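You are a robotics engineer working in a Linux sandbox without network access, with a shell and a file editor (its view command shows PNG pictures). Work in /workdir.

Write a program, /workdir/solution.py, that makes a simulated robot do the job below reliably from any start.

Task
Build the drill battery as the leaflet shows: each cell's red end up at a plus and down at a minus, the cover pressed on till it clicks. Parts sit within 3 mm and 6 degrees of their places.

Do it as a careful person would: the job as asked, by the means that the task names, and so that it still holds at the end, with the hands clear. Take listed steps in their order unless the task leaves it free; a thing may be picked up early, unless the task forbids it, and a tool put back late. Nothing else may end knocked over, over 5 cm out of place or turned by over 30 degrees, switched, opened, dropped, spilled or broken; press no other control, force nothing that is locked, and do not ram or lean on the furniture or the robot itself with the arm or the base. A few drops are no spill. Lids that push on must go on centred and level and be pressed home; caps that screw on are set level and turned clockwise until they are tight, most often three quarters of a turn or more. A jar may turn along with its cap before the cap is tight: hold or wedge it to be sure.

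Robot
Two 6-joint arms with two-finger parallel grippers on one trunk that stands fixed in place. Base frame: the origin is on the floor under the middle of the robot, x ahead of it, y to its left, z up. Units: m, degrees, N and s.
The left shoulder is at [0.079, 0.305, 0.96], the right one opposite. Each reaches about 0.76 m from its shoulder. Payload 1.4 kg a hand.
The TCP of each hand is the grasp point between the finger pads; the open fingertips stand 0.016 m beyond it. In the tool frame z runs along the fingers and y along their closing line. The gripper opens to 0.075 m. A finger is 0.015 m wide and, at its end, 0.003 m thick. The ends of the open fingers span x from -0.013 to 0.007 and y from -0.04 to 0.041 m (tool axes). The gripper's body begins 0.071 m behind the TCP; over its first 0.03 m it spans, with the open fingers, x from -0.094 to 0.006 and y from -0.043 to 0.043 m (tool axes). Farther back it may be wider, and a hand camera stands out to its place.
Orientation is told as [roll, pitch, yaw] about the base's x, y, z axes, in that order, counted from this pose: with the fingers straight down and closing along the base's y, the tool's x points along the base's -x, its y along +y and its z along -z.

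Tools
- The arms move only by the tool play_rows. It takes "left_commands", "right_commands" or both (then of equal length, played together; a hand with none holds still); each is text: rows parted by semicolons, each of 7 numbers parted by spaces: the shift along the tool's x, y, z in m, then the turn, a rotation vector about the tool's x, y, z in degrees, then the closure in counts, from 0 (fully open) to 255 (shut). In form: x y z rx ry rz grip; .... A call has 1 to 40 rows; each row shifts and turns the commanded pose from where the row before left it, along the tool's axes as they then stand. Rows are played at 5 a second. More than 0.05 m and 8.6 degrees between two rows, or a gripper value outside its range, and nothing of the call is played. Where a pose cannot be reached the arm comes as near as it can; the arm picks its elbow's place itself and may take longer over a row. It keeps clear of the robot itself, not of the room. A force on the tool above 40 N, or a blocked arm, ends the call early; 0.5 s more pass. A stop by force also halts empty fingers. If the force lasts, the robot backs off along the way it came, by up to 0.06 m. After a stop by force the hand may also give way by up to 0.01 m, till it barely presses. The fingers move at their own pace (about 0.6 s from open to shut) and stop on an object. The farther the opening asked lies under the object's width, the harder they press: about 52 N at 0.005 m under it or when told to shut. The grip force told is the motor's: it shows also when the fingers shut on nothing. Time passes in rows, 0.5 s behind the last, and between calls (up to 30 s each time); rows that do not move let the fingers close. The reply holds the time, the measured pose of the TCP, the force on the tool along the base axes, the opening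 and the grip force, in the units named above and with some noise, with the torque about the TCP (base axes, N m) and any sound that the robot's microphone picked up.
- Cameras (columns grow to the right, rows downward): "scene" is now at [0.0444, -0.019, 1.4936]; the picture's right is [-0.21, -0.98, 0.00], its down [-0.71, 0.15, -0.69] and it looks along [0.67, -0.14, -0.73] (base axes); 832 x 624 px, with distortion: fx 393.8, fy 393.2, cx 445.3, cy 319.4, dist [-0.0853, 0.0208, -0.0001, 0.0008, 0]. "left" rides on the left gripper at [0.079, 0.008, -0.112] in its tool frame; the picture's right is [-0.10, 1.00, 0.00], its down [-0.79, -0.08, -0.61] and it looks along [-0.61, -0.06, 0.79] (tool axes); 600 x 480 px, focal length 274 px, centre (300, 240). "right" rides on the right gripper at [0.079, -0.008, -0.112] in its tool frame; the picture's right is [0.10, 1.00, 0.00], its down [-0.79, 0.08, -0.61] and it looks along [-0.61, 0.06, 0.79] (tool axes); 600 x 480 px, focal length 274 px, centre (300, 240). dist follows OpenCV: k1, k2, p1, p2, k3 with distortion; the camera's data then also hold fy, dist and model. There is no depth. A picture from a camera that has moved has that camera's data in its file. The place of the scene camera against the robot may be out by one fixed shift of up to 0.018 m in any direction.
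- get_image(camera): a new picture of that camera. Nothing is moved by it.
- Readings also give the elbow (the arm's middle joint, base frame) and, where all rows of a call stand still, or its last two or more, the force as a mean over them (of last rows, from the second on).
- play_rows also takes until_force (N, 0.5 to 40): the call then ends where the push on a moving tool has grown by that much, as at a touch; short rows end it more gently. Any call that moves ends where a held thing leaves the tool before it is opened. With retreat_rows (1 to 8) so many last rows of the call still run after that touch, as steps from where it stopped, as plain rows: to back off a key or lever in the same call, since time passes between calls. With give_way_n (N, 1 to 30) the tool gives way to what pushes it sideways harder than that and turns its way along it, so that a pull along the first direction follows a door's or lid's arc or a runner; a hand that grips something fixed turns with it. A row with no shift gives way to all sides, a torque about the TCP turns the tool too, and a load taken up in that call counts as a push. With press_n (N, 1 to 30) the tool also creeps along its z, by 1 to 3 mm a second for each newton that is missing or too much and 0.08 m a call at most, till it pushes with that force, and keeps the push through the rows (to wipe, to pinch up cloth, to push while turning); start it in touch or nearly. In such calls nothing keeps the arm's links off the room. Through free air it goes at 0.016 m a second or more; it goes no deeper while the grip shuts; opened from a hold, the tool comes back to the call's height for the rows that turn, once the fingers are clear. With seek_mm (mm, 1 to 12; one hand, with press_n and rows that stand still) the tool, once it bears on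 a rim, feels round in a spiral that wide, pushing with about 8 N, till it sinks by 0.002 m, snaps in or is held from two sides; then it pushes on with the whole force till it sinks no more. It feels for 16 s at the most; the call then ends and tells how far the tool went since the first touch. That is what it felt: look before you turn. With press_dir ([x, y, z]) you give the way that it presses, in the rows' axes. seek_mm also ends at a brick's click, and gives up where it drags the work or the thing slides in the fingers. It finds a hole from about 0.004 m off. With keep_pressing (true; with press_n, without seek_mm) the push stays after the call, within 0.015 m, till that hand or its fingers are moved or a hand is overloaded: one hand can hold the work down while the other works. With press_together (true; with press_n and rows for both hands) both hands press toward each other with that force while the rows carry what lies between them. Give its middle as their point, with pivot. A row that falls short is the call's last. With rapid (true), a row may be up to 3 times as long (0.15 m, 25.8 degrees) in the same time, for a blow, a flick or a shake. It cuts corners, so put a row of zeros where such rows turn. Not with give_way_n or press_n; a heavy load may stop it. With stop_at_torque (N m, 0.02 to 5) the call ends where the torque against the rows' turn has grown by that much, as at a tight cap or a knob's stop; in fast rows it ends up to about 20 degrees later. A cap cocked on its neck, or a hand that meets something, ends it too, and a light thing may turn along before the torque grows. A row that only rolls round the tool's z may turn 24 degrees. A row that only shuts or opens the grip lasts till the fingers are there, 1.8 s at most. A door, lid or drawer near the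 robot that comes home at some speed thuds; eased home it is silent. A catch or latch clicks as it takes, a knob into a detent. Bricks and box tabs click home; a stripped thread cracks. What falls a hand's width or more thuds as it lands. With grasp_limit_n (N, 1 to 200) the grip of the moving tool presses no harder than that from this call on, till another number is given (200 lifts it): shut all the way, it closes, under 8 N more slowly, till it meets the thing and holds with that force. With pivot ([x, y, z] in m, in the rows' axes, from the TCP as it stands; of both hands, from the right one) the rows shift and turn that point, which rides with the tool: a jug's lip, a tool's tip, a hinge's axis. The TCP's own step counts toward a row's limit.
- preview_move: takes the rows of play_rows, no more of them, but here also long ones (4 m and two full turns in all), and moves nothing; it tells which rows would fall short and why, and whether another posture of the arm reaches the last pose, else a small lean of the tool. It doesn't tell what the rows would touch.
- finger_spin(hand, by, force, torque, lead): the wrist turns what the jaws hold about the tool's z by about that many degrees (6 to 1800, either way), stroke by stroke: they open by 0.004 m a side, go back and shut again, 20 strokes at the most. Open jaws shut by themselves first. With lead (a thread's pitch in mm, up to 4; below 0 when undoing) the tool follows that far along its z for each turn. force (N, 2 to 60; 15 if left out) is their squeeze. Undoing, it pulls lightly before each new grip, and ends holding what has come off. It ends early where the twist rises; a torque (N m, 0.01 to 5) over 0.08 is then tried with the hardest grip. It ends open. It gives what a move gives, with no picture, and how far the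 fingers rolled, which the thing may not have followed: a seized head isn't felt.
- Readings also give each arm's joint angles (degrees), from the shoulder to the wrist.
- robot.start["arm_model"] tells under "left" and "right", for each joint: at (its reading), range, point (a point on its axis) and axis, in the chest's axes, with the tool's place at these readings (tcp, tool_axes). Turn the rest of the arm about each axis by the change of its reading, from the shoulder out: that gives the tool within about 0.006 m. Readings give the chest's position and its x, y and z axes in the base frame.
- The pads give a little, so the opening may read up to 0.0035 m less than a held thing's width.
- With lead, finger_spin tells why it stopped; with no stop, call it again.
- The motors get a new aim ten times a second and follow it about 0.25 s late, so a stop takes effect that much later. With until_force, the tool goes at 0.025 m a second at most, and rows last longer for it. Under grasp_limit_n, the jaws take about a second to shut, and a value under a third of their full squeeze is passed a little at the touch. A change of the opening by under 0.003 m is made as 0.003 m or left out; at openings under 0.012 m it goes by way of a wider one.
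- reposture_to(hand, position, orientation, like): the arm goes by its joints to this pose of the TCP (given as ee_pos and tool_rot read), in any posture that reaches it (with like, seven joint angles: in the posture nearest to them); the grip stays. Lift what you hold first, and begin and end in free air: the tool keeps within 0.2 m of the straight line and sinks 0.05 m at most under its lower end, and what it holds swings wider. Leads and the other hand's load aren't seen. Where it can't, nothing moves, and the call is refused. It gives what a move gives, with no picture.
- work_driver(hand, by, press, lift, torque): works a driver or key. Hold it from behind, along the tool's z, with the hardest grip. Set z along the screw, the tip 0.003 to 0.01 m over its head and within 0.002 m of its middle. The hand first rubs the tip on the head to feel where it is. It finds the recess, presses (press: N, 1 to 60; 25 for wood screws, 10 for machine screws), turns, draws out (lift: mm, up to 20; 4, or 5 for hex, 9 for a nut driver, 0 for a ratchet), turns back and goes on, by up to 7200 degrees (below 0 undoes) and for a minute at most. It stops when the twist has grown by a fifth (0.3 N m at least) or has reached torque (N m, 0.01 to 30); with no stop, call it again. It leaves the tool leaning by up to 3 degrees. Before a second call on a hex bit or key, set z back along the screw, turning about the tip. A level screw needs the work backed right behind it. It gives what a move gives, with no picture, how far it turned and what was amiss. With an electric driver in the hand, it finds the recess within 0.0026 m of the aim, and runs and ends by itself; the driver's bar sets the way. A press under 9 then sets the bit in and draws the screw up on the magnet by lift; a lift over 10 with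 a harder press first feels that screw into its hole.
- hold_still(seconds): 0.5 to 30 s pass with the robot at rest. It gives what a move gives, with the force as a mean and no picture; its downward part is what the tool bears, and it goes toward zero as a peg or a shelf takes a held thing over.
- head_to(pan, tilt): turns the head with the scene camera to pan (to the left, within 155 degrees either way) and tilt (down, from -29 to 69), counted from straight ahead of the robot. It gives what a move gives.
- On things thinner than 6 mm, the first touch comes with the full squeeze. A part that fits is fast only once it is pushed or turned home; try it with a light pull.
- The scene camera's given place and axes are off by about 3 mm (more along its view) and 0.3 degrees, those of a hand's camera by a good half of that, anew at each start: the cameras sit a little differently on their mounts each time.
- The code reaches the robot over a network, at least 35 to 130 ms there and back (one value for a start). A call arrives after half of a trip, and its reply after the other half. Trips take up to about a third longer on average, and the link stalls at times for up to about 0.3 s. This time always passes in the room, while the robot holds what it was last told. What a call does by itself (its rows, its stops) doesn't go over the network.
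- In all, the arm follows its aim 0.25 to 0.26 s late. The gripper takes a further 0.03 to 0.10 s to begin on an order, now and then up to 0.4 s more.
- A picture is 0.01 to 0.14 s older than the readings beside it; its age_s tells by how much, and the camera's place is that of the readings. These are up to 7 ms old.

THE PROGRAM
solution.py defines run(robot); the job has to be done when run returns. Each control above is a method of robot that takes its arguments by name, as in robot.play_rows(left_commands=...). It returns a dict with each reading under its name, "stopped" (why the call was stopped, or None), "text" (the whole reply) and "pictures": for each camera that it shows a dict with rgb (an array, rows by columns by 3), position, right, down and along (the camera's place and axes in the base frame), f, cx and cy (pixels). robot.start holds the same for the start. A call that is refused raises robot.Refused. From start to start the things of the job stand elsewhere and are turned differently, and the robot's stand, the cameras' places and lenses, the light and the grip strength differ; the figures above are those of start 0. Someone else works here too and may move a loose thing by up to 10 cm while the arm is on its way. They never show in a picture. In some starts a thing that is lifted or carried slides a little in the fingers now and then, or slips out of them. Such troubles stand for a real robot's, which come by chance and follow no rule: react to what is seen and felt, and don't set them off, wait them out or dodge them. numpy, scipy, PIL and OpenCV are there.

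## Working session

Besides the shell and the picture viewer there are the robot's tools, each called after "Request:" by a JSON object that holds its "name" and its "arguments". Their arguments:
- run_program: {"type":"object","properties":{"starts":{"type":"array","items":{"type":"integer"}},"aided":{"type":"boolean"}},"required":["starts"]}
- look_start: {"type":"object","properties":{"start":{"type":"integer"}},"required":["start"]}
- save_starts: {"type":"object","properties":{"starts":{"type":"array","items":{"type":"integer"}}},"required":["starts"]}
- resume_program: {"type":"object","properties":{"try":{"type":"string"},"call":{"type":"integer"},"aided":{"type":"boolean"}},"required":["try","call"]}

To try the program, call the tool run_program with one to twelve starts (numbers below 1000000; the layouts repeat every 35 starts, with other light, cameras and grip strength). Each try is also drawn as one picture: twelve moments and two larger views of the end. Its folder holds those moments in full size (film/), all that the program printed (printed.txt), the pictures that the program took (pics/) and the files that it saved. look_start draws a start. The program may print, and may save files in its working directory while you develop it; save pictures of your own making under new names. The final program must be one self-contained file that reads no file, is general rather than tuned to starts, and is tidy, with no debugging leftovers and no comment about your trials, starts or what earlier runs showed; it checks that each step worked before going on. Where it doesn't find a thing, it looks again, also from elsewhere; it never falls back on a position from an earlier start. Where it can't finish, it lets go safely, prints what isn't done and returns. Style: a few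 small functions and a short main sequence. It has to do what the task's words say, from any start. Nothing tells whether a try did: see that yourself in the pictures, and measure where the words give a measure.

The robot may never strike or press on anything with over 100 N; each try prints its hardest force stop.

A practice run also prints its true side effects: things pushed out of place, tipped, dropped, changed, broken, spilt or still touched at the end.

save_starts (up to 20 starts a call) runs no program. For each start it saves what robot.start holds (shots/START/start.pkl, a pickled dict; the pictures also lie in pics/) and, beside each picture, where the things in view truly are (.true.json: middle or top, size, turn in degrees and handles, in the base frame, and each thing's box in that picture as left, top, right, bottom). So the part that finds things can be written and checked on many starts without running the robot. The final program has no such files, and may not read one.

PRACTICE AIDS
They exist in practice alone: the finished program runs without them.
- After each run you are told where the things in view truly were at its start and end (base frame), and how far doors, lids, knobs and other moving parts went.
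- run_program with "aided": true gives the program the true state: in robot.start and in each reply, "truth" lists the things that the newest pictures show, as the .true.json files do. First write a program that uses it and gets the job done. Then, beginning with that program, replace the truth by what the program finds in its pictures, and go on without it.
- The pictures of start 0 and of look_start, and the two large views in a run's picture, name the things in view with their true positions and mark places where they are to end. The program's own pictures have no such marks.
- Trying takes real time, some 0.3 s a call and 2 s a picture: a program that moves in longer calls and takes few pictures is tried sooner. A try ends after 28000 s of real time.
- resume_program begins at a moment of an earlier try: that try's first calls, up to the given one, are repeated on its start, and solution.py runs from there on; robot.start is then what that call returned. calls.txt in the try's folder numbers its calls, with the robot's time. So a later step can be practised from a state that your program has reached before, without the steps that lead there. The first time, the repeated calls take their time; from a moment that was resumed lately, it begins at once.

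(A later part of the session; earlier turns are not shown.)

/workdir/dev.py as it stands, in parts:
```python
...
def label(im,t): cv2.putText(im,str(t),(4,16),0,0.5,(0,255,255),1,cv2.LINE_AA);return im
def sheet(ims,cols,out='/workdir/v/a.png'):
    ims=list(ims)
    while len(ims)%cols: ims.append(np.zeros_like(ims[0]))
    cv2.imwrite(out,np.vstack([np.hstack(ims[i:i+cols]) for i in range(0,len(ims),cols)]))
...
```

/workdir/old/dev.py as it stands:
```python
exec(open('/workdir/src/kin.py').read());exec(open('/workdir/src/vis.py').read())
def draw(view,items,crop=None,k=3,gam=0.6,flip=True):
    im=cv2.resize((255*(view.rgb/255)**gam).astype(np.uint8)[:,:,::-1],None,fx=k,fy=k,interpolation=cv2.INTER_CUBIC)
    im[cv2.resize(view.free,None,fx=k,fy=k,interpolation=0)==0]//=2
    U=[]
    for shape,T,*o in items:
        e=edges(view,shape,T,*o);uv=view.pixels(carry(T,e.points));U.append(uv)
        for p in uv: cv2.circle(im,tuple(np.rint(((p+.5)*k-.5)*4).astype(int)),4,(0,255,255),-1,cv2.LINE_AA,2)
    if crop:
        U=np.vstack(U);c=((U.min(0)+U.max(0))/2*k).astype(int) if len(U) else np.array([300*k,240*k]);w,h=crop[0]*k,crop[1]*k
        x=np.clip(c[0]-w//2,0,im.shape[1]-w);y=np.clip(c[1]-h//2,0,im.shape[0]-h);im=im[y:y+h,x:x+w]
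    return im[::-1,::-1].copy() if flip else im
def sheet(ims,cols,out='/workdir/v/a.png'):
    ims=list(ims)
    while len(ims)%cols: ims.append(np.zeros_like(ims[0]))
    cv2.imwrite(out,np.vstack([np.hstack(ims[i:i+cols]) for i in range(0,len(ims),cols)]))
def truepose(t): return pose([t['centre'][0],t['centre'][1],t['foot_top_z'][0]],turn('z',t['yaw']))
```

Request:
{"name": "run_program", "arguments": {"starts": [0,1,2,3,4,5,6,7,8,9], "aided": true}}

```text
start 0: the program ran to its end; ended at 9 s after 6 calls; force stops 0; side effects: none; picture: runs/008_start0/film.png
truly, at the start (base frame, m): battery case middle [0.506, -0.1, 0.771], turned 85.0 degrees; battery cell middle [0.534, 0.181, 0.765], turned 86.0 degrees; battery cell middle [0.531, 0.126, 0.765], turned 86.0 degrees; battery cell middle [0.527, 0.071, 0.765], turned 86.0 degrees; battery cell middle [0.53, 0.261, 0.761], turned -23.0 degrees; battery cell middle [0.656, 0.057, 0.761], turned 54.0 degrees; battery cell middle [0.555, -0.353, 0.765], turned 99.0 degrees; battery cell middle [0.614, -0.344, 0.765], turned 99.0 degrees; battery cell middle [0.623, -0.398, 0.765], turned 99.0 degrees; link board middle [0.425, 0.192, 0.765], turned 65.0 degrees; battery cover middle [0.451, -0.348, 0.77], turned 85.0 degrees; small grindstone middle [0.49, 0.625, 0.748], turned -90.0 degrees; hand crank middle [0.59, 0.561, 0.79], turned 90.0 degrees; cell block middle [0.593, -0.403, 0.748], turned -81.0 degrees; cell block middle [0.56, 0.124, 0.748], turned -94.0 degrees; peg block middle [0.59, 0.65, 0.758], turned -90.0 degrees
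truly, at the end (base frame, m): battery case middle [0.506, -0.1, 0.771], turned 85.0 degrees; battery cell middle [0.534, 0.181, 0.765], turned 86.0 degrees; battery cell middle [0.531, 0.126, 0.765], turned 86.0 degrees; battery cell middle [0.527, 0.071, 0.765], turned 86.0 degrees; battery cell middle [0.53, 0.261, 0.761], turned -23.0 degrees; battery cell middle [0.656, 0.057, 0.761], turned 54.0 degrees; battery cell middle [0.555, -0.353, 0.765], turned 99.0 degrees; battery cell middle [0.563, -0.407, 0.765], turned 99.0 degrees; battery cell middle [0.572, -0.461, 0.765], turned 99.0 degrees; battery cell middle [0.614, -0.344, 0.765], turned 99.0 degrees; battery cell middle [0.623, -0.398, 0.765], turned 99.0 degrees; link board middle [0.425, 0.192, 0.765], turned 65.0 degrees; battery cover middle [0.451, -0.348, 0.77], turned 85.0 degrees; punch box middle [0.33, -0.69, 0.748], turned -4.0 degrees; small grindstone middle [0.49, 0.625, 0.748], turned -90.0 degrees; brown mailer left inner wall middle [0.348, -0.792, 0.741], turned to -0.0 degrees (shut 90.0, open 0.0)
truly, parts that move: brown mailer left inner wall turns from 90 (shut) to 0 (open) degrees: -0 at the start, -0 to -0 on the way, -0 at the end

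start 1: the program ran to its end; ended at 9 s after 6 calls; force stops 0; side effects: none; picture: runs/008_start1/film.png
truly, at the start (base frame, m): battery case middle [0.46, -0.039, 0.771], turned -61.0 degrees; battery cell middle [0.475, 0.235, 0.765], turned 90.0 degrees; battery cell middle [0.475, 0.18, 0.765], turned 90.0 degrees; battery cell middle [0.475, 0.125, 0.765], turned 90.0 degrees; battery cell middle [0.501, 0.302, 0.761], turned -107.0 degrees; battery cell middle [0.682, 0.202, 0.761], turned 165.0 degrees; battery cell middle [0.491, -0.299, 0.765], turned 86.0 degrees; battery cell middle [0.487, -0.353, 0.765], turned 86.0 degrees; battery cell middle [0.483, -0.408, 0.765], turned 86.0 degrees; battery cell middle [0.551, -0.303, 0.765], turned 86.0 degrees; battery cell middle [0.618, -0.335, 0.761], turned 170.0 degrees; link board middle [0.364, 0.25, 0.765], turned 68.0 degrees; battery cover middle [0.375, -0.269, 0.77], turned 65.0 degrees; cell block middle [0.517, -0.356, 0.748], turned -94.0 degrees; cell block middle [0.505, 0.18, 0.748], turned -90.0 degrees; small grindstone middle [0.44, 0.675, 0.748], turned -90.0 degrees
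truly, at the end (base frame, m): battery case middle [0.46, -0.039, 0.771], turned -61.0 degrees; battery cell middle [0.475, 0.235, 0.765], turned 90.0 degrees; battery cell middle [0.475, 0.18, 0.765], turned 90.0 degrees; battery cell middle [0.475, 0.125, 0.765], turned 90.0 degrees; battery cell middle [0.501, 0.302, 0.761], turned -107.0 degrees; battery cell middle [0.682, 0.202, 0.761], turned 165.0 degrees; battery cell middle [0.491, -0.299, 0.765], turned 86.0 degrees; battery cell middle [0.487, -0.353, 0.765], turned 86.0 degrees; battery cell middle [0.483, -0.408, 0.765], turned 86.0 degrees; battery cell middle [0.551, -0.303, 0.765], turned 86.0 degrees; battery cell middle [0.618, -0.335, 0.761], turned 170.0 degrees; link board middle [0.364, 0.25, 0.765], turned 68.0 degrees; battery cover middle [0.375, -0.269, 0.77], turned 65.0 degrees; punch box middle [0.28, -0.64, 0.748], turned -4.0 degrees; brown mailer left inner wall middle [0.298, -0.742, 0.741], turned to -0.0 degrees (shut 90.0, open 0.0); small grindstone middle [0.44, 0.675, 0.748], turned -90.0 degrees
truly, parts that move: brown mailer left inner wall turns from 90 (shut) to 0 (open) degrees: -0 at the start, -0 to -0 on the way, -0 at the end

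start 2: the program ran to its end; ended at 9 s after 6 calls; force stops 0; side effects: none; picture: runs/008_start2/film.png
truly, at the start (base frame, m): battery case middle [0.536, 0.049, 0.771], turned -137.0 degrees; battery cell middle [0.421, 0.313, 0.761], turned 40.0 degrees; battery cell middle [0.482, 0.23, 0.765], turned 92.0 degrees; battery cell middle [0.484, 0.175, 0.765], turned 92.0 degrees; battery cell middle [0.613, 0.296, 0.761], turned -95.0 degrees; battery cell middle [0.6, 0.205, 0.761], turned 1.0 degrees; battery cell middle [0.475, -0.205, 0.765], turned 90.0 degrees; battery cell middle [0.423, -0.265, 0.761], turned -76.0 degrees; battery cell middle [0.475, -0.315, 0.765], turned 90.0 degrees; battery cell middle [0.535, -0.205, 0.765], turned 90.0 degrees; battery cell middle [0.665, -0.292, 0.761], turned 38.0 degrees; link board middle [0.373, 0.088, 0.765], turned 99.0 degrees; battery cover middle [0.373, -0.137, 0.77], turned 120.0 degrees; punch box middle [0.28, -0.59, 0.748], turned -4.0 degrees; brown mailer left inner wall middle [0.298, -0.692, 0.741], turned to -0.0 degrees (shut 90.0, open 0.0); brown mailer left wall top middle [0.298, -0.724, 0.741], turned to -0.0 degrees (shut 90.0, open 0.0)
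truly, at the end (base frame, m): battery case middle [0.536, 0.049, 0.771], turned -137.0 degrees; battery cell middle [0.421, 0.313, 0.761], turned 40.0 degrees; battery cell middle [0.482, 0.23, 0.765], turned 92.0 degrees; battery cell middle [0.484, 0.175, 0.765], turned 92.0 degrees; battery cell middle [0.613, 0.296, 0.761], turned -95.0 degrees; battery cell middle [0.6, 0.205, 0.761], turned 1.0 degrees; battery cell middle [0.475, -0.205, 0.765], turned 90.0 degrees; battery cell middle [0.423, -0.265, 0.761], turned -76.0 degrees; battery cell middle [0.475, -0.315, 0.765], turned 90.0 degrees; battery cell middle [0.535, -0.205, 0.765], turned 90.0 degrees; battery cell middle [0.665, -0.292, 0.761], turned 38.0 degrees; link board middle [0.373, 0.088, 0.765], turned 99.0 degrees; battery cover middle [0.373, -0.137, 0.77], turned 120.0 degrees; punch box middle [0.28, -0.59, 0.748], turned -4.0 degrees; brown mailer left inner wall middle [0.298, -0.692, 0.741], turned to -0.0 degrees (shut 90.0, open 0.0); brown mailer left wall top middle [0.298, -0.724, 0.741], turned to -0.0 degrees (shut 90.0, open 0.0)
truly, parts that move: brown mailer left inner wall turns from 90 (shut) to 0 (open) degrees: -0 at the start, -0 to -0 on the way, -0 at the end; brown mailer left wall top turns from 90 (shut) to 0 (open) degrees: -0 at the start, -0 to -0 on the way, -0 at the end

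start 3: the program ran to its end; ended at 9 s after 6 calls; force stops 0; side effects: none; picture: runs/008_start3/film.png
truly, at the start (base frame, m): battery case middle [0.584, -0.016, 0.771], turned 111.0 degrees; battery cell middle [0.483, 0.317, 0.761], turned 49.0 degrees; battery cell middle [0.514, 0.195, 0.765], turned 91.0 degrees; battery cell middle [0.515, 0.14, 0.765], turned 91.0 degrees; battery cell middle [0.742, 0.233, 0.761], turned -146.0 degrees; battery cell middle [0.642, 0.124, 0.761], turned -64.0 degrees; battery cell middle [0.494, -0.282, 0.765], turned 81.0 degrees; battery cell middle [0.388, -0.301, 0.761], turned 80.0 degrees; battery cell middle [0.477, -0.391, 0.765], turned 81.0 degrees; battery cell middle [0.545, -0.346, 0.765], turned 81.0 degrees; link board middle [0.427, 0.064, 0.765], turned 80.0 degrees; battery cover middle [0.42, -0.153, 0.77], turned -95.0 degrees; cell block middle [0.515, -0.341, 0.748], turned -99.0 degrees; small grindstone middle [0.49, 0.675, 0.748], turned -90.0 degrees; hand crank middle [0.59, 0.611, 0.79], turned 90.0 degrees; cell block middle [0.544, 0.196, 0.748], turned -89.0 degrees
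truly, at the end (base frame, m): battery case middle [0.584, -0.016, 0.771], turned 111.0 degrees; battery cell middle [0.483, 0.317, 0.761], turned 49.0 degrees; battery cell middle [0.514, 0.195, 0.765], turned 91.0 degrees; battery cell middle [0.515, 0.14, 0.765], turned 91.0 degrees; battery cell middle [0.742, 0.233, 0.761], turned -146.0 degrees; battery cell middle [0.642, 0.124, 0.761], turned -64.0 degrees; battery cell middle [0.494, -0.282, 0.765], turned 81.0 degrees; battery cell middle [0.388, -0.301, 0.761], turned 80.0 degrees; battery cell middle [0.477, -0.391, 0.765], turned 81.0 degrees; battery cell middle [0.554, -0.292, 0.765], turned 81.0 degrees; battery cell middle [0.545, -0.346, 0.765], turned 81.0 degrees; link board middle [0.427, 0.064, 0.765], turned 80.0 degrees; battery cover middle [0.42, -0.153, 0.77], turned -95.0 degrees; punch box middle [0.33, -0.64, 0.748], turned -4.0 degrees; brown mailer left inner wall middle [0.348, -0.742, 0.741], turned to -0.0 degrees (shut 90.0, open 0.0); brown mailer left wall top middle [0.348, -0.774, 0.741], turned to -0.0 degrees (shut 90.0, open 0.0)
truly, parts that move: brown mailer left front ear turns from 90 (shut) to 0 (open) degrees: -0 at the start, -0 to -0 on the way, -0 at the end; brown mailer left inner wall turns from 90 (shut) to 0 (open) degrees: -0 at the start, -0 to -0 on the way, -0 at the end; brown mailer left wall top turns from 90 (shut) to 0 (open) degrees: -0 at the start, -0 to -0 on the way, -0 at the end

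start 4: the program ran to its end; ended at 10 s after 6 calls; force stops 0; side effects: none; picture: runs/008_start4/film.png
truly, at the start (base frame, m): battery case middle [0.431, -0.091, 0.771], turned -26.0 degrees; battery cell middle [0.449, 0.267, 0.761], turned 51.0 degrees; battery cell middle [0.467, 0.15, 0.765], turned 93.0 degrees; battery cell middle [0.47, 0.095, 0.765], turned 93.0 degrees; battery cell middle [0.626, 0.243, 0.761], turned 130.0 degrees; battery cell middle [0.676, 0.195, 0.761], turned 67.0 degrees; battery cell middle [0.499, -0.339, 0.765], turned 85.0 degrees; battery cell middle [0.494, -0.393, 0.765], turned 85.0 degrees; battery cell middle [0.489, -0.448, 0.765], turned 85.0 degrees; battery cell middle [0.559, -0.344, 0.765], turned 85.0 degrees; battery cell middle [0.554, -0.399, 0.765], turned 85.0 degrees; link board middle [0.354, 0.186, 0.765], turned 109.0 degrees; battery cover middle [0.374, -0.28, 0.77], turned -96.0 degrees; punch box middle [0.28, -0.69, 0.748], turned -4.0 degrees; brown mailer left inner wall middle [0.298, -0.792, 0.741], turned to -0.0 degrees (shut 90.0, open 0.0); hand crank middle [0.54, 0.561, 0.79], turned 90.0 degrees
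truly, at the end (base frame, m): battery case middle [0.431, -0.091, 0.771], turned -26.0 degrees; battery cell middle [0.449, 0.267, 0.761], turned 51.0 degrees; battery cell middle [0.467, 0.15, 0.765], turned 93.0 degrees; battery cell middle [0.47, 0.095, 0.765], turned 93.0 degrees; battery cell middle [0.626, 0.243, 0.761], turned 130.0 degrees; battery cell middle [0.676, 0.195, 0.761], turned 67.0 degrees; battery cell middle [0.499, -0.339, 0.765], turned 85.0 degrees; battery cell middle [0.494, -0.393, 0.765], turned 85.0 degrees; battery cell middle [0.489, -0.448, 0.765], turned 85.0 degrees; battery cell middle [0.559, -0.344, 0.765], turned 85.0 degrees; battery cell middle [0.554, -0.399, 0.765], turned 85.0 degrees; link board middle [0.354, 0.186, 0.765], turned 109.0 degrees; battery cover middle [0.374, -0.28, 0.77], turned -96.0 degrees; punch box middle [0.28, -0.69, 0.748], turned -4.0 degrees; small grindstone middle [0.44, 0.625, 0.748], turned -90.0 degrees; hand crank middle [0.54, 0.561, 0.79], turned 90.0 degrees
truly, parts that move: brown mailer left inner wall turns from 90 (shut) to 0 (open) degrees: -0 at the start, -0 to -0 on the way, -0 at the end

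start 5: the program ran to its end; ended at 9 s after 6 calls; force stops 0; side effects: none; picture: runs/008_start5/film.png
truly, at the start (base frame, m): battery case middle [0.399, -0.048, 0.771], turned -69.0 degrees; battery cell middle [0.459, 0.275, 0.761], turned 66.0 degrees; battery cell middle [0.371, 0.16, 0.765], turned 91.0 degrees; battery cell middle [0.372, 0.105, 0.765], turned 91.0 degrees; battery cell middle [0.507, 0.183, 0.761], turned -108.0 degrees; battery cell middle [0.595, 0.132, 0.761], turned -128.0 degrees; battery cell middle [0.423, -0.293, 0.765], turned 81.0 degrees; battery cell middle [0.414, -0.347, 0.765], turned 81.0 degrees; battery cell middle [0.406, -0.402, 0.765], turned 81.0 degrees; battery cell middle [0.482, -0.302, 0.765], turned 81.0 degrees; battery cell middle [0.474, -0.356, 0.765], turned 81.0 degrees; link board middle [0.265, 0.15, 0.765], turned 120.0 degrees; battery cover middle [0.299, -0.314, 0.77], turned -79.0 degrees; hand crank middle [0.44, 0.561, 0.79], turned 90.0 degrees; cell block middle [0.444, -0.352, 0.748], turned -99.0 degrees; cell block middle [0.401, 0.161, 0.748], turned -89.0 degrees
truly, at the end (base frame, m): battery case middle [0.399, -0.048, 0.771], turned -69.0 degrees; battery cell middle [0.459, 0.275, 0.761], turned 66.0 degrees; battery cell middle [0.371, 0.16, 0.765], turned 91.0 degrees; battery cell middle [0.372, 0.105, 0.765], turned 91.0 degrees; battery cell middle [0.507, 0.183, 0.761], turned -108.0 degrees; battery cell middle [0.595, 0.132, 0.761], turned -128.0 degrees; battery cell middle [0.423, -0.293, 0.765], turned 81.0 degrees; battery cell middle [0.414, -0.347, 0.765], turned 81.0 degrees; battery cell middle [0.406, -0.402, 0.765], turned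 81.0 degrees; battery cell middle [0.482, -0.302, 0.765], turned 81.0 degrees; battery cell middle [0.474, -0.356, 0.765], turned 81.0 degrees; link board middle [0.265, 0.15, 0.765], turned 120.0 degrees; battery cover middle [0.299, -0.314, 0.77], turned -79.0 degrees; small grindstone middle [0.34, 0.625, 0.748], turned -90.0 degrees; hand crank middle [0.44, 0.561, 0.79], turned 90.0 degrees; punch box middle [0.18, -0.69, 0.748], turned -4.0 degrees

start 6: the program ran to its end; ended at 11 s after 6 calls; force stops 0; side effects: none; picture: runs/008_start6/film.png
truly, at the start (base frame, m): battery case middle [0.404, -0.006, 0.77], turned 71.0 degrees; battery cell middle [0.39, 0.332, 0.761], turned -10.0 degrees; battery cell middle [0.475, 0.23, 0.765], turned 90.0 degrees; battery cell middle [0.475, 0.175, 0.765], turned 90.0 degrees; battery cell middle [0.611, 0.335, 0.761], turned 114.0 degrees; battery cell middle [0.595, 0.139, 0.761], turned -132.0 degrees; battery cell middle [0.53, -0.233, 0.765], turned 79.0 degrees; battery cell middle [0.52, -0.287, 0.765], turned 79.0 degrees; battery cell middle [0.51, -0.341, 0.765], turned 79.0 degrees; battery cell middle [0.589, -0.244, 0.765], turned 79.0 degrees; battery cell middle [0.579, -0.298, 0.765], turned 79.0 degrees; link board middle [0.37, 0.203, 0.765], turned -77.0 degrees; battery cover middle [0.393, -0.242, 0.77], turned -90.0 degrees; cell block middle [0.55, -0.293, 0.748], turned -101.0 degrees; cell block middle [0.505, 0.23, 0.748], turned -90.0 degrees; punch box middle [0.28, -0.59, 0.748], turned -4.0 degrees
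truly, at the end (base frame, m): battery case middle [0.404, -0.006, 0.77], turned 71.0 degrees; battery cell middle [0.39, 0.332, 0.761], turned -10.0 degrees; battery cell middle [0.475, 0.23, 0.765], turned 90.0 degrees; battery cell middle [0.475, 0.175, 0.765], turned 90.0 degrees; battery cell middle [0.611, 0.335, 0.761], turned 114.0 degrees; battery cell middle [0.595, 0.139, 0.761], turned -132.0 degrees; battery cell middle [0.53, -0.233, 0.765], turned 79.0 degrees; battery cell middle [0.52, -0.287, 0.765], turned 79.0 degrees; battery cell middle [0.51, -0.341, 0.765], turned 79.0 degrees; battery cell middle [0.589, -0.244, 0.765], turned 79.0 degrees; battery cell middle [0.579, -0.298, 0.765], turned 79.0 degrees; link board middle [0.37, 0.203, 0.765], turned -77.0 degrees; battery cover middle [0.393, -0.242, 0.77], turned -90.0 degrees; punch box middle [0.28, -0.59, 0.748], turned -4.0 degrees; brown mailer left inner wall middle [0.298, -0.692, 0.741], turned to -0.0 degrees (shut 90.0, open 0.0); brown mailer left wall top middle [0.298, -0.724, 0.741], turned to -0.0 degrees (shut 90.0, open 0.0)
truly, parts that move: brown mailer left inner wall turns from 90 (shut) to 0 (open) degrees: -0 at the start, -0 to -0 on the way, -0 at the end; brown mailer left wall top turns from 90 (shut) to 0 (open) degrees: -0 at the start, -0 to -0 on the way, -0 at the end

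start 7: the program ran to its end; ended at 9 s after 6 calls; force stops 0; side effects: none; picture: runs/008_start7/film.png
truly, at the start (base frame, m): battery case middle [0.491, 0.067, 0.771], turned -70.0 degrees; battery cell middle [0.43, 0.373, 0.761], turned 160.0 degrees; battery cell middle [0.425, 0.28, 0.765], turned 90.0 degrees; battery cell middle [0.425, 0.225, 0.765], turned 90.0 degrees; battery cell middle [0.668, 0.305, 0.761], turned 25.0 degrees; battery cell middle [0.567, 0.286, 0.761], turned -163.0 degrees; battery cell middle [0.411, -0.206, 0.765], turned 98.0 degrees; battery cell middle [0.419, -0.26, 0.765], turned 98.0 degrees; battery cell middle [0.426, -0.315, 0.765], turned 98.0 degrees; battery cell middle [0.47, -0.198, 0.765], turned 98.0 degrees; battery cell middle [0.566, -0.219, 0.761], turned -58.0 degrees; link board middle [0.33, 0.172, 0.765], turned 111.0 degrees; battery cover middle [0.318, -0.158, 0.77], turned -81.0 degrees; cell block middle [0.448, -0.256, 0.748], turned -82.0 degrees; cell block middle [0.455, 0.28, 0.748], turned -90.0 degrees; hand crank middle [0.49, 0.711, 0.79], turned 90.0 degrees
truly, at the end (base frame, m): battery case middle [0.491, 0.067, 0.771], turned -70.0 degrees; battery cell middle [0.43, 0.373, 0.761], turned 160.0 degrees; battery cell middle [0.425, 0.28, 0.765], turned 90.0 degrees; battery cell middle [0.425, 0.225, 0.765], turned 90.0 degrees; battery cell middle [0.668, 0.305, 0.761], turned 25.0 degrees; battery cell middle [0.567, 0.286, 0.761], turned -163.0 degrees; battery cell middle [0.411, -0.206, 0.765], turned 98.0 degrees; battery cell middle [0.419, -0.26, 0.765], turned 98.0 degrees; battery cell middle [0.426, -0.315, 0.765], turned 98.0 degrees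; battery cell middle [0.47, -0.198, 0.765], turned 98.0 degrees; battery cell middle [0.566, -0.219, 0.761], turned -58.0 degrees; link board middle [0.33, 0.172, 0.765], turned 111.0 degrees; battery cover middle [0.318, -0.158, 0.77], turned -81.0 degrees; punch box middle [0.23, -0.54, 0.748], turned -4.0 degrees; brown mailer left inner wall middle [0.248, -0.642, 0.741], turned to -0.0 degrees (shut 90.0, open 0.0); brown mailer left wall top middle [0.248, -0.674, 0.741], turned to -0.0 degrees (shut 90.0, open 0.0)
truly, parts that move: brown mailer left front ear turns from 90 (shut) to 0 (open) degrees: -0 at the start, -0 to -0 on the way, -0 at the end; brown mailer left inner wall turns from 90 (shut) to 0 (open) degrees: -0 at the start, -0 to -0 on the way, -0 at the end; brown mailer left wall top turns from 90 (shut) to 0 (open) degrees: -0 at the start, -0 to -0 on the way, -0 at the end

start 8: the program ran to its end; ended at 10 s after 6 calls; force stops 0; side effects: none; picture: runs/008_start8/film.png
truly, at the start (base frame, m): battery case middle [0.447, -0.089, 0.771], turned -128.0 degrees; battery cell middle [0.35, 0.235, 0.761], turned -70.0 degrees; battery cell middle [0.475, 0.13, 0.765], turned 90.0 degrees; battery cell middle [0.475, 0.075, 0.765], turned 90.0 degrees; battery cell middle [0.615, 0.192, 0.761], turned -98.0 degrees; battery cell middle [0.588, 0.132, 0.761], turned -177.0 degrees; battery cell middle [0.454, -0.296, 0.765], turned 89.0 degrees; battery cell middle [0.453, -0.351, 0.765], turned 89.0 degrees; battery cell middle [0.452, -0.406, 0.765], turned 89.0 degrees; battery cell middle [0.514, -0.297, 0.765], turned 89.0 degrees; battery cell middle [0.603, -0.345, 0.761], turned -71.0 degrees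; link board middle [0.365, 0.084, 0.765], turned -81.0 degrees; battery cover middle [0.373, -0.357, 0.77], turned -93.0 degrees; cell block middle [0.483, -0.351, 0.748], turned -91.0 degrees; small grindstone middle [0.44, 0.625, 0.748], turned -90.0 degrees; tool rest middle [0.54, 0.642, 0.786], turned -90.0 degrees
truly, at the end (base frame, m): battery case middle [0.447, -0.089, 0.771], turned -128.0 degrees; battery cell middle [0.35, 0.235, 0.761], turned -70.0 degrees; battery cell middle [0.475, 0.13, 0.765], turned 90.0 degrees; battery cell middle [0.475, 0.075, 0.765], turned 90.0 degrees; battery cell middle [0.615, 0.192, 0.761], turned -98.0 degrees; battery cell middle [0.588, 0.132, 0.761], turned -177.0 degrees; battery cell middle [0.454, -0.296, 0.765], turned 89.0 degrees; battery cell middle [0.453, -0.351, 0.765], turned 89.0 degrees; battery cell middle [0.452, -0.406, 0.765], turned 89.0 degrees; battery cell middle [0.514, -0.297, 0.765], turned 89.0 degrees; battery cell middle [0.603, -0.345, 0.761], turned -71.0 degrees; link board middle [0.365, 0.084, 0.765], turned -81.0 degrees; battery cover middle [0.373, -0.357, 0.77], turned -93.0 degrees; punch box middle [0.28, -0.69, 0.748], turned -4.0 degrees; small grindstone middle [0.44, 0.625, 0.748], turned -90.0 degrees; cell block middle [0.483, -0.351, 0.748], turned -91.0 degrees

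start 9: the program ran to its end; ended at 9 s after 6 calls; force stops 0; side effects: none; picture: runs/008_start9/film.png
truly, at the start (base frame, m): battery case middle [0.508, 0.038, 0.771], turned 50.0 degrees; battery cell middle [0.474, 0.33, 0.765], turned 87.0 degrees; battery cell middle [0.472, 0.275, 0.765], turned 87.0 degrees; battery cell middle [0.469, 0.22, 0.765], turned 87.0 degrees; battery cell middle [0.57, 0.303, 0.761], turned -36.0 degrees; battery cell middle [0.625, 0.236, 0.761], turned 25.0 degrees; battery cell middle [0.475, -0.155, 0.765], turned 90.0 degrees; battery cell middle [0.475, -0.21, 0.765], turned 90.0 degrees; battery cell middle [0.475, -0.265, 0.765], turned 90.0 degrees; battery cell middle [0.535, -0.155, 0.765], turned 90.0 degrees; battery cell middle [0.598, -0.238, 0.761], turned -12.0 degrees; link board middle [0.373, 0.295, 0.765], turned 94.0 degrees; battery cover middle [0.362, -0.102, 0.77], turned -90.0 degrees; punch box middle [0.28, -0.54, 0.748], turned -4.0 degrees; brown mailer left inner wall middle [0.298, -0.642, 0.741], turned to -0.0 degrees (shut 90.0, open 0.0); brown mailer left wall top middle [0.298, -0.674, 0.741], turned to -0.0 degrees (shut 90.0, open 0.0)
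truly, at the end (base frame, m): battery case middle [0.508, 0.038, 0.771], turned 50.0 degrees; battery cell middle [0.474, 0.33, 0.765], turned 87.0 degrees; battery cell middle [0.472, 0.275, 0.765], turned 87.0 degrees; battery cell middle [0.469, 0.22, 0.765], turned 87.0 degrees; battery cell middle [0.57, 0.303, 0.761], turned -36.0 degrees; battery cell middle [0.625, 0.236, 0.761], turned 25.0 degrees; battery cell middle [0.475, -0.155, 0.765], turned 90.0 degrees; battery cell middle [0.475, -0.21, 0.765], turned 90.0 degrees; battery cell middle [0.475, -0.265, 0.765], turned 90.0 degrees; battery cell middle [0.535, -0.155, 0.765], turned 90.0 degrees; battery cell middle [0.598, -0.238, 0.761], turned -12.0 degrees; link board middle [0.373, 0.295, 0.765], turned 94.0 degrees; battery cover middle [0.362, -0.102, 0.77], turned -90.0 degrees; punch box middle [0.28, -0.54, 0.748], turned -4.0 degrees; brown mailer left inner wall middle [0.298, -0.642, 0.741], turned to -0.0 degrees (shut 90.0, open 0.0); brown mailer left wall top middle [0.298, -0.674, 0.741], turned to -0.0 degrees (shut 90.0, open 0.0)
truly, parts that move: brown mailer left inner wall turns from 90 (shut) to 0 (open) degrees: -0 at the start, -0 to -0 on the way, -0 at the end; brown mailer left wall top turns from 90 (shut) to 0 (open) degrees: -0 at the start, -0 to -0 on the way, -0 at the end
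```

Request:
{"name": "run_program", "arguments": {"starts": [11,13,14,15,17,18,19], "aided": true}}

```text
start 11: the program ran to its end; ended at 9 s after 6 calls; force stops 0; side effects: none; picture: runs/009_start11/film.png
truly, at the start (base frame, m): battery case middle [0.573, -0.105, 0.771], turned -177.0 degrees; battery cell middle [0.592, 0.346, 0.761], turned -119.0 degrees; battery cell middle [0.514, 0.225, 0.765], turned 88.0 degrees; battery cell middle [0.513, 0.171, 0.765], turned 88.0 degrees; battery cell middle [0.576, 0.278, 0.765], turned 88.0 degrees; battery cell middle [0.652, 0.175, 0.761], turned 76.0 degrees; battery cell middle [0.529, -0.247, 0.765], turned 77.0 degrees; battery cell middle [0.516, -0.3, 0.765], turned 77.0 degrees; battery cell middle [0.504, -0.354, 0.765], turned 77.0 degrees; battery cell middle [0.587, -0.26, 0.765], turned 77.0 degrees; battery cell middle [0.696, -0.29, 0.761], turned -51.0 degrees; link board middle [0.427, 0.22, 0.765], turned -95.0 degrees; battery cover middle [0.406, -0.147, 0.77], turned 99.0 degrees; cell block middle [0.546, -0.307, 0.748], turned -103.0 degrees; cell block middle [0.544, 0.225, 0.748], turned -92.0 degrees; hand crank middle [0.59, 0.661, 0.79], turned 90.0 degrees
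truly, at the end (base frame, m): battery case middle [0.573, -0.105, 0.771], turned -177.0 degrees; battery cell middle [0.592, 0.346, 0.761], turned -119.0 degrees; battery cell middle [0.514, 0.225, 0.765], turned 88.0 degrees; battery cell middle [0.513, 0.171, 0.765], turned 88.0 degrees; battery cell middle [0.576, 0.278, 0.765], turned 88.0 degrees; battery cell middle [0.652, 0.175, 0.761], turned 76.0 degrees; battery cell middle [0.529, -0.247, 0.765], turned 77.0 degrees; battery cell middle [0.516, -0.3, 0.765], turned 77.0 degrees; battery cell middle [0.504, -0.354, 0.765], turned 77.0 degrees; battery cell middle [0.587, -0.26, 0.765], turned 77.0 degrees; battery cell middle [0.696, -0.29, 0.761], turned -51.0 degrees; link board middle [0.427, 0.22, 0.765], turned -95.0 degrees; battery cover middle [0.406, -0.147, 0.77], turned 99.0 degrees; punch box middle [0.33, -0.59, 0.748], turned -4.0 degrees; brown mailer left inner wall middle [0.348, -0.692, 0.741], turned to -0.0 degrees (shut 90.0, open 0.0); brown mailer left wall top middle [0.348, -0.724, 0.741], turned to -0.0 degrees (shut 90.0, open 0.0)
truly, parts that move: brown mailer left inner wall turns from 90 (shut) to 0 (open) degrees: -0 at the start, -0 to -0 on the way, -0 at the end; brown mailer left wall top turns from 90 (shut) to 0 (open) degrees: -0 at the start, -0 to -0 on the way, -0 at the end

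start 13: the program ran to its end; ended at 10 s after 6 calls; force stops 0; side effects: none; picture: runs/009_start13/film.png
truly, at the start (base frame, m): battery case middle [0.538, 0.068, 0.771], turned -112.0 degrees; battery cell middle [0.369, 0.441, 0.761], turned 94.0 degrees; battery cell middle [0.475, 0.33, 0.765], turned 90.0 degrees; battery cell middle [0.475, 0.275, 0.765], turned 90.0 degrees; battery cell middle [0.609, 0.363, 0.761], turned -44.0 degrees; battery cell middle [0.535, 0.33, 0.765], turned 90.0 degrees; battery cell middle [0.458, -0.106, 0.765], turned 89.0 degrees; battery cell middle [0.457, -0.161, 0.765], turned 89.0 degrees; battery cell middle [0.455, -0.216, 0.765], turned 89.0 degrees; battery cell middle [0.518, -0.108, 0.765], turned 89.0 degrees; battery cell middle [0.578, -0.091, 0.761], turned -138.0 degrees; link board middle [0.382, 0.185, 0.765], turned 69.0 degrees; battery cover middle [0.361, -0.067, 0.77], turned 76.0 degrees; punch box middle [0.28, -0.49, 0.748], turned -4.0 degrees; brown mailer left inner wall middle [0.298, -0.592, 0.741], turned to -0.0 degrees (shut 90.0, open 0.0); brown mailer left wall top middle [0.298, -0.624, 0.741], turned to -0.0 degrees (shut 90.0, open 0.0)
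truly, at the end (base frame, m): battery case middle [0.538, 0.068, 0.771], turned -112.0 degrees; battery cell middle [0.369, 0.441, 0.761], turned 94.0 degrees; battery cell middle [0.475, 0.33, 0.765], turned 90.0 degrees; battery cell middle [0.475, 0.275, 0.765], turned 90.0 degrees; battery cell middle [0.609, 0.363, 0.761], turned -44.0 degrees; battery cell middle [0.535, 0.33, 0.765], turned 90.0 degrees; battery cell middle [0.458, -0.106, 0.765], turned 89.0 degrees; battery cell middle [0.457, -0.161, 0.765], turned 89.0 degrees; battery cell middle [0.455, -0.216, 0.765], turned 89.0 degrees; battery cell middle [0.518, -0.108, 0.765], turned 89.0 degrees; battery cell middle [0.578, -0.091, 0.761], turned -138.0 degrees; link board middle [0.382, 0.185, 0.765], turned 69.0 degrees; battery cover middle [0.361, -0.067, 0.77], turned 76.0 degrees; punch box middle [0.28, -0.49, 0.748], turned -4.0 degrees; brown mailer left inner wall middle [0.298, -0.592, 0.741], turned to -0.0 degrees (shut 90.0, open 0.0); brown mailer left wall top middle [0.298, -0.624, 0.741], turned to -0.0 degrees (shut 90.0, open 0.0)
truly, parts that move: brown mailer left inner wall turns from 90 (shut) to 0 (open) degrees: -0 at the start, -0 to -0 on the way, -0 at the end; brown mailer left wall top turns from 90 (shut) to 0 (open) degrees: -0 at the start, -0 to -0 on the way, -0 at the end

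start 14: the program ran to its end; ended at 11 s after 6 calls; force stops 0; side effects: none; picture: runs/009_start14/film.png
truly, at the start (base frame, m): battery case middle [0.433, -0.066, 0.771], turned -118.0 degrees; battery cell middle [0.291, 0.1, 0.761], turned -24.0 degrees; battery cell middle [0.375, 0.13, 0.765], turned 90.0 degrees; battery cell middle [0.375, 0.075, 0.765], turned 90.0 degrees; battery cell middle [0.328, 0.249, 0.761], turned 71.0 degrees; battery cell middle [0.367, -0.351, 0.765], turned 93.0 degrees; battery cell middle [0.37, -0.406, 0.765], turned 93.0 degrees; battery cell middle [0.373, -0.461, 0.765], turned 93.0 degrees; battery cell middle [0.427, -0.348, 0.765], turned 93.0 degrees; battery cell middle [0.488, -0.312, 0.761], turned -7.0 degrees; link board middle [0.283, -0.146, 0.765], turned -75.0 degrees; battery cover middle [0.274, -0.349, 0.77], turned -93.0 degrees; cell block middle [0.4, -0.404, 0.748], turned -87.0 degrees; cell block middle [0.405, 0.13, 0.748], turned -90.0 degrees; leaflet middle [0.627, -0.16, 0.873], turned -90.0 degrees
truly, at the end (base frame, m): battery case middle [0.433, -0.066, 0.771], turned -118.0 degrees; battery cell middle [0.291, 0.1, 0.761], turned -24.0 degrees; battery cell middle [0.375, 0.13, 0.765], turned 90.0 degrees; battery cell middle [0.375, 0.075, 0.765], turned 90.0 degrees; battery cell middle [0.328, 0.249, 0.761], turned 71.0 degrees; battery cell middle [0.651, 0.094, 0.761], turned -45.0 degrees; battery cell middle [0.367, -0.351, 0.765], turned 93.0 degrees; battery cell middle [0.37, -0.406, 0.765], turned 93.0 degrees; battery cell middle [0.373, -0.461, 0.765], turned 93.0 degrees; battery cell middle [0.427, -0.348, 0.765], turned 93.0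 degrees; battery cell middle [0.488, -0.312, 0.761], turned -7.0 degrees; link board middle [0.283, -0.146, 0.765], turned -75.0 degrees; battery cover middle [0.274, -0.349, 0.77], turned -93.0 degrees; small grindstone middle [0.34, 0.625, 0.748], turned -90.0 degrees; hand crank middle [0.44, 0.561, 0.79], turned 90.0 degrees; cell block middle [0.4, -0.404, 0.748], turned -87.0 degrees

start 15: the program ran to its end; ended at 10 s after 6 calls; force stops 0; side effects: none; picture: runs/009_start15/film.png
truly, at the start (base frame, m): battery case middle [0.409, 0.051, 0.771], turned 124.0 degrees; battery cell middle [0.274, 0.321, 0.761], turned 57.0 degrees; battery cell middle [0.375, 0.23, 0.765], turned 90.0 degrees; battery cell middle [0.375, 0.175, 0.765], turned 90.0 degrees; battery cell middle [0.327, 0.344, 0.761], turned -27.0 degrees; battery cell middle [0.539, 0.307, 0.761], turned -80.0 degrees; battery cell middle [0.383, -0.191, 0.765], turned 92.0 degrees; battery cell middle [0.385, -0.246, 0.765], turned 92.0 degrees; battery cell middle [0.386, -0.301, 0.765], turned 92.0 degrees; battery cell middle [0.443, -0.189, 0.765], turned 92.0 degrees; battery cell middle [0.533, -0.273, 0.761], turned -155.0 degrees; link board middle [0.254, 0.098, 0.765], turned -86.0 degrees; battery cover middle [0.287, -0.139, 0.77], turned -78.0 degrees; cell block middle [0.405, 0.23, 0.748], turned -90.0 degrees; cell block middle [0.415, -0.245, 0.748], turned -88.0 degrees; leaflet middle [0.621, 0.016, 0.873], turned -86.0 degrees
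truly, at the end (base frame, m): battery case middle [0.409, 0.051, 0.771], turned 124.0 degrees; battery cell middle [0.274, 0.321, 0.761], turned 57.0 degrees; battery cell middle [0.375, 0.23, 0.765], turned 90.0 degrees; battery cell middle [0.375, 0.175, 0.765], turned 90.0 degrees; battery cell middle [0.327, 0.344, 0.761], turned -27.0 degrees; battery cell middle [0.539, 0.307, 0.761], turned -80.0 degrees; battery cell middle [0.383, -0.191, 0.765], turned 92.0 degrees; battery cell middle [0.385, -0.246, 0.765], turned 92.0 degrees; battery cell middle [0.386, -0.301, 0.765], turned 92.0 degrees; battery cell middle [0.443, -0.189, 0.765], turned 92.0 degrees; battery cell middle [0.533, -0.273, 0.761], turned -155.0 degrees; link board middle [0.254, 0.098, 0.765], turned -86.0 degrees; battery cover middle [0.287, -0.139, 0.77], turned -78.0 degrees; punch box middle [0.18, -0.59, 0.748], turned -4.0 degrees; brown mailer left inner wall middle [0.198, -0.692, 0.741], turned to -0.0 degrees (shut 90.0, open 0.0); brown mailer left wall top middle [0.198, -0.724, 0.741], turned to -0.0 degrees (shut 90.0, open 0.0)
truly, parts that move: brown mailer left lid wing turns from 90 (shut) to 0 (open) degrees: 0 at the start, 0 to 0 on the way, 0 at the end; brown mailer left inner wall turns from 90 (shut) to 0 (open) degrees: -0 at the start, -0 to -0 on the way, -0 at the end; brown mailer left wall top turns from 90 (shut) to 0 (open) degrees: -0 at the start, -0 to -0 on the way, -0 at the end

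start 17: the program ran to its end; ended at 10 s after 6 calls; force stops 0; side effects: none; picture: runs/009_start17/film.png
truly, at the start (base frame, m): battery case middle [0.537, 0.024, 0.771], turned -164.0 degrees; battery cell middle [0.398, 0.379, 0.761], turned 107.0 degrees; battery cell middle [0.515, 0.285, 0.765], turned 90.0 degrees; battery cell middle [0.515, 0.23, 0.765], turned 90.0 degrees; battery cell middle [0.559, 0.425, 0.761], turned 179.0 degrees; battery cell middle [0.657, 0.389, 0.761], turned 35.0 degrees; battery cell middle [0.519, -0.154, 0.765], turned 90.0 degrees; battery cell middle [0.519, -0.209, 0.765], turned 90.0 degrees; battery cell middle [0.519, -0.264, 0.765], turned 90.0 degrees; battery cell middle [0.579, -0.154, 0.765], turned 90.0 degrees; battery cell middle [0.778, -0.197, 0.761], turned -113.0 degrees; link board middle [0.421, 0.245, 0.765], turned 77.0 degrees; battery cover middle [0.418, -0.164, 0.77], turned -99.0 degrees; cell block middle [0.549, -0.209, 0.748], turned -90.0 degrees; punch box middle [0.33, -0.54, 0.748], turned -4.0 degrees; cell block middle [0.545, 0.285, 0.748], turned -90.0 degrees
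truly, at the end (base frame, m): battery case middle [0.537, 0.024, 0.771], turned -164.0 degrees; battery cell middle [0.398, 0.379, 0.761], turned 107.0 degrees; battery cell middle [0.515, 0.285, 0.765], turned 90.0 degrees; battery cell middle [0.515, 0.23, 0.765], turned 90.0 degrees; battery cell middle [0.559, 0.425, 0.761], turned 179.0 degrees; battery cell middle [0.657, 0.389, 0.761], turned 35.0 degrees; battery cell middle [0.519, -0.154, 0.765], turned 90.0 degrees; battery cell middle [0.519, -0.209, 0.765], turned 90.0 degrees; battery cell middle [0.519, -0.264, 0.765], turned 90.0 degrees; battery cell middle [0.579, -0.154, 0.765], turned 90.0 degrees; battery cell middle [0.778, -0.197, 0.761], turned -113.0 degrees; link board middle [0.421, 0.245, 0.765], turned 77.0 degrees; battery cover middle [0.418, -0.164, 0.77], turned -99.0 degrees; punch box middle [0.33, -0.54, 0.748], turned -4.0 degrees; brown mailer left inner wall middle [0.348, -0.642, 0.741], turned to -0.0 degrees (shut 90.0, open 0.0); brown mailer left wall top middle [0.348, -0.674, 0.741], turned to -0.0 degrees (shut 90.0, open 0.0)
truly, parts that move: brown mailer left inner wall turns from 90 (shut) to 0 (open) degrees: -0 at the start, -0 to -0 on the way, -0 at the end; brown mailer left wall top turns from 90 (shut) to 0 (open) degrees: -0 at the start, -0 to -0 on the way, -0 at the end

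start 18: the program ran to its end; ended at 9 s after 6 calls; force stops 0; side effects: none; picture: runs/009_start18/film.png
truly, at the start (base frame, m): battery case middle [0.384, -0.053, 0.771], turned -85.0 degrees; battery cell middle [0.371, 0.359, 0.761], turned 129.0 degrees; battery cell middle [0.341, 0.225, 0.765], turned 82.0 degrees; battery cell middle [0.333, 0.171, 0.765], turned 82.0 degrees; battery cell middle [0.457, 0.35, 0.761], turned -77.0 degrees; battery cell middle [0.486, 0.177, 0.761], turned 93.0 degrees; battery cell middle [0.414, -0.244, 0.765], turned 89.0 degrees; battery cell middle [0.329, -0.288, 0.761], turned -131.0 degrees; battery cell middle [0.412, -0.354, 0.765], turned 89.0 degrees; battery cell middle [0.474, -0.244, 0.765], turned 89.0 degrees; battery cell middle [0.473, -0.299, 0.765], turned 89.0 degrees; link board middle [0.256, 0.268, 0.765], turned 92.0 degrees; battery cover middle [0.271, -0.092, 0.77], turned 111.0 degrees; cell block middle [0.443, -0.299, 0.748], turned -91.0 degrees; cell block middle [0.371, 0.221, 0.748], turned -98.0 degrees; hand crank middle [0.44, 0.661, 0.79], turned 90.0 degrees
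truly, at the end (base frame, m): battery case middle [0.384, -0.053, 0.771], turned -85.0 degrees; battery cell middle [0.371, 0.359, 0.761], turned 129.0 degrees; battery cell middle [0.341, 0.225, 0.765], turned 82.0 degrees; battery cell middle [0.333, 0.171, 0.765], turned 82.0 degrees; battery cell middle [0.457, 0.35, 0.761], turned -77.0 degrees; battery cell middle [0.486, 0.177, 0.761], turned 93.0 degrees; battery cell middle [0.414, -0.244, 0.765], turned 89.0 degrees; battery cell middle [0.329, -0.288, 0.761], turned -131.0 degrees; battery cell middle [0.412, -0.354, 0.765], turned 89.0 degrees; battery cell middle [0.474, -0.244, 0.765], turned 89.0 degrees; battery cell middle [0.473, -0.299, 0.765], turned 89.0 degrees; link board middle [0.256, 0.268, 0.765], turned 92.0 degrees; battery cover middle [0.271, -0.092, 0.77], turned 111.0 degrees; punch box middle [0.18, -0.59, 0.748], turned -4.0 degrees; brown mailer left inner wall middle [0.198, -0.692, 0.741], turned to -0.0 degrees (shut 90.0, open 0.0); hand crank middle [0.44, 0.661, 0.79], turned 90.0 degrees
truly, parts that move: brown mailer left inner wall turns from 90 (shut) to 0 (open) degrees: -0 at the start, -0 to -0 on the way, -0 at the end

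start 19: the program ran to its end; ended at 10 s after 6 calls; force stops 0; side effects: none; picture: runs/009_start19/film.png
truly, at the start (base frame, m): battery case middle [0.541, -0.089, 0.771], turned 78.0 degrees; battery cell middle [0.486, 0.224, 0.761], turned -56.0 degrees; battery cell middle [0.475, 0.13, 0.765], turned 90.0 degrees; battery cell middle [0.475, 0.075, 0.765], turned 90.0 degrees; battery cell middle [0.685, 0.156, 0.761], turned 39.0 degrees; battery cell middle [0.67, 0.1, 0.761], turned -108.0 degrees; battery cell middle [0.477, -0.298, 0.765], turned 91.0 degrees; battery cell middle [0.438, -0.369, 0.761], turned 146.0 degrees; battery cell middle [0.537, -0.297, 0.765], turned 91.0 degrees; battery cell middle [0.651, -0.426, 0.761], turned -126.0 degrees; link board middle [0.379, -0.021, 0.765], turned 71.0 degrees; battery cover middle [0.367, -0.328, 0.77], turned -95.0 degrees; cell block middle [0.508, -0.352, 0.748], turned -89.0 degrees; small grindstone middle [0.44, 0.625, 0.748], turned -90.0 degrees; tool rest middle [0.54, 0.642, 0.786], turned -90.0 degrees; cell block middle [0.505, 0.13, 0.748], turned -90.0 degrees
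truly, at the end (base frame, m): battery case middle [0.541, -0.089, 0.771], turned 78.0 degrees; battery cell middle [0.486, 0.224, 0.761], turned -56.0 degrees; battery cell middle [0.475, 0.13, 0.765], turned 90.0 degrees; battery cell middle [0.475, 0.075, 0.765], turned 90.0 degrees; battery cell middle [0.685, 0.156, 0.761], turned 39.0 degrees; battery cell middle [0.67, 0.1, 0.761], turned -108.0 degrees; battery cell middle [0.477, -0.298, 0.765], turned 91.0 degrees; battery cell middle [0.438, -0.369, 0.761], turned 146.0 degrees; battery cell middle [0.479, -0.408, 0.765], turned 91.0 degrees; battery cell middle [0.537, -0.297, 0.765], turned 91.0 degrees; battery cell middle [0.651, -0.426, 0.761], turned -126.0 degrees; link board middle [0.379, -0.021, 0.765], turned 71.0 degrees; battery cover middle [0.367, -0.328, 0.77], turned -95.0 degrees; punch box middle [0.28, -0.69, 0.748], turned -4.0 degrees; small grindstone middle [0.44, 0.625, 0.748], turned -90.0 degrees; hand crank middle [0.54, 0.561, 0.79], turned 90.0 degrees
truly, parts that move: brown mailer left inner wall turns from 90 (shut) to 0 (open) degrees: -0 at the start, -0 to -0 on the way, -0 at the end
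```

```bash
cd /workdir && cat >> dev.py <<'E'
def load(d):
    L=pickle.load(open(d+'/log.pkl','rb'))
    for l in L:
        if l[0]=='pic': l[2]['rgb']=cv2.imdecode(l[2]['rgb'],1)
    return L
def surveys(): return sorted(glob.glob('/workdir/runs/008_*')+glob.glob('/workdir/runs/009_*'),key=lambda d:int(d.split('start')[1]))
E
cat runs/008_start{0,1,2}/notes.txt; ls runs/008_start0/pics; python - <<'E'
from dev import *
ims=[]
for d in surveys()[:12]:
    p=[l for l in load(d) if l[0]=='pic'][0][2]
    ims.append(label(cv2.resize(p['rgb'][20:480,120:780,::-1],None,fx=.75,fy=.75,interpolation=cv2.INTER_AREA),d.split('_')[1]))
sheet(ims,4)
E
```

```text
[1 3] TEXT None ["left joints allow a turn about the tool's z of: [120.0, -120.0]"]
[1 3] left [ 0.09 -0.76  0.46 -0.1   0.1  -0.01] [0.22 0.49 1.  ]
[2 7] TEXT None ["right joints allow a turn about the tool's z of: [120.0, -120.0]"]
[2 7] right [-0.15 -0.49  0.36 -0.07  0.89 -0.05] [ 0.21 -0.49  1.  ]
[1 3] TEXT None ["left joints allow a turn about the tool's z of: [120.0, -120.0]"]
[1 3] left [ 0.05 -0.82  0.4  -0.08 -0.03 -0.15] [0.22 0.49 1.01]
[2 7] TEXT None ["right joints allow a turn about the tool's z of: [120.0, -120.0]"]
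[2 7] right [ 0.17 -0.59  0.31 -0.12  0.16 -0.23] [ 0.22 -0.49  1.  ]
[1 3] TEXT None ["left joints allow a turn about the tool's z of: [120.0, -120.0]"]
[1 3] left [-0.09 -0.54  0.27  0.08  0.1   0.01] [0.22 0.49 1.  ]
[2 7] TEXT None ["right joints allow a turn about the tool's z of: [120.0, -120.0]"]
[2 7] right [-0.19 -0.56  0.33  0.03 -0.05 -0.29] [ 0.22 -0.49  1.  ]
000_left.json
000_left.png
000_right.json
000_right.png
000_scene.json
000_scene.png
005_scene.json
005_scene.png
007_scene.json
007_scene.png
```

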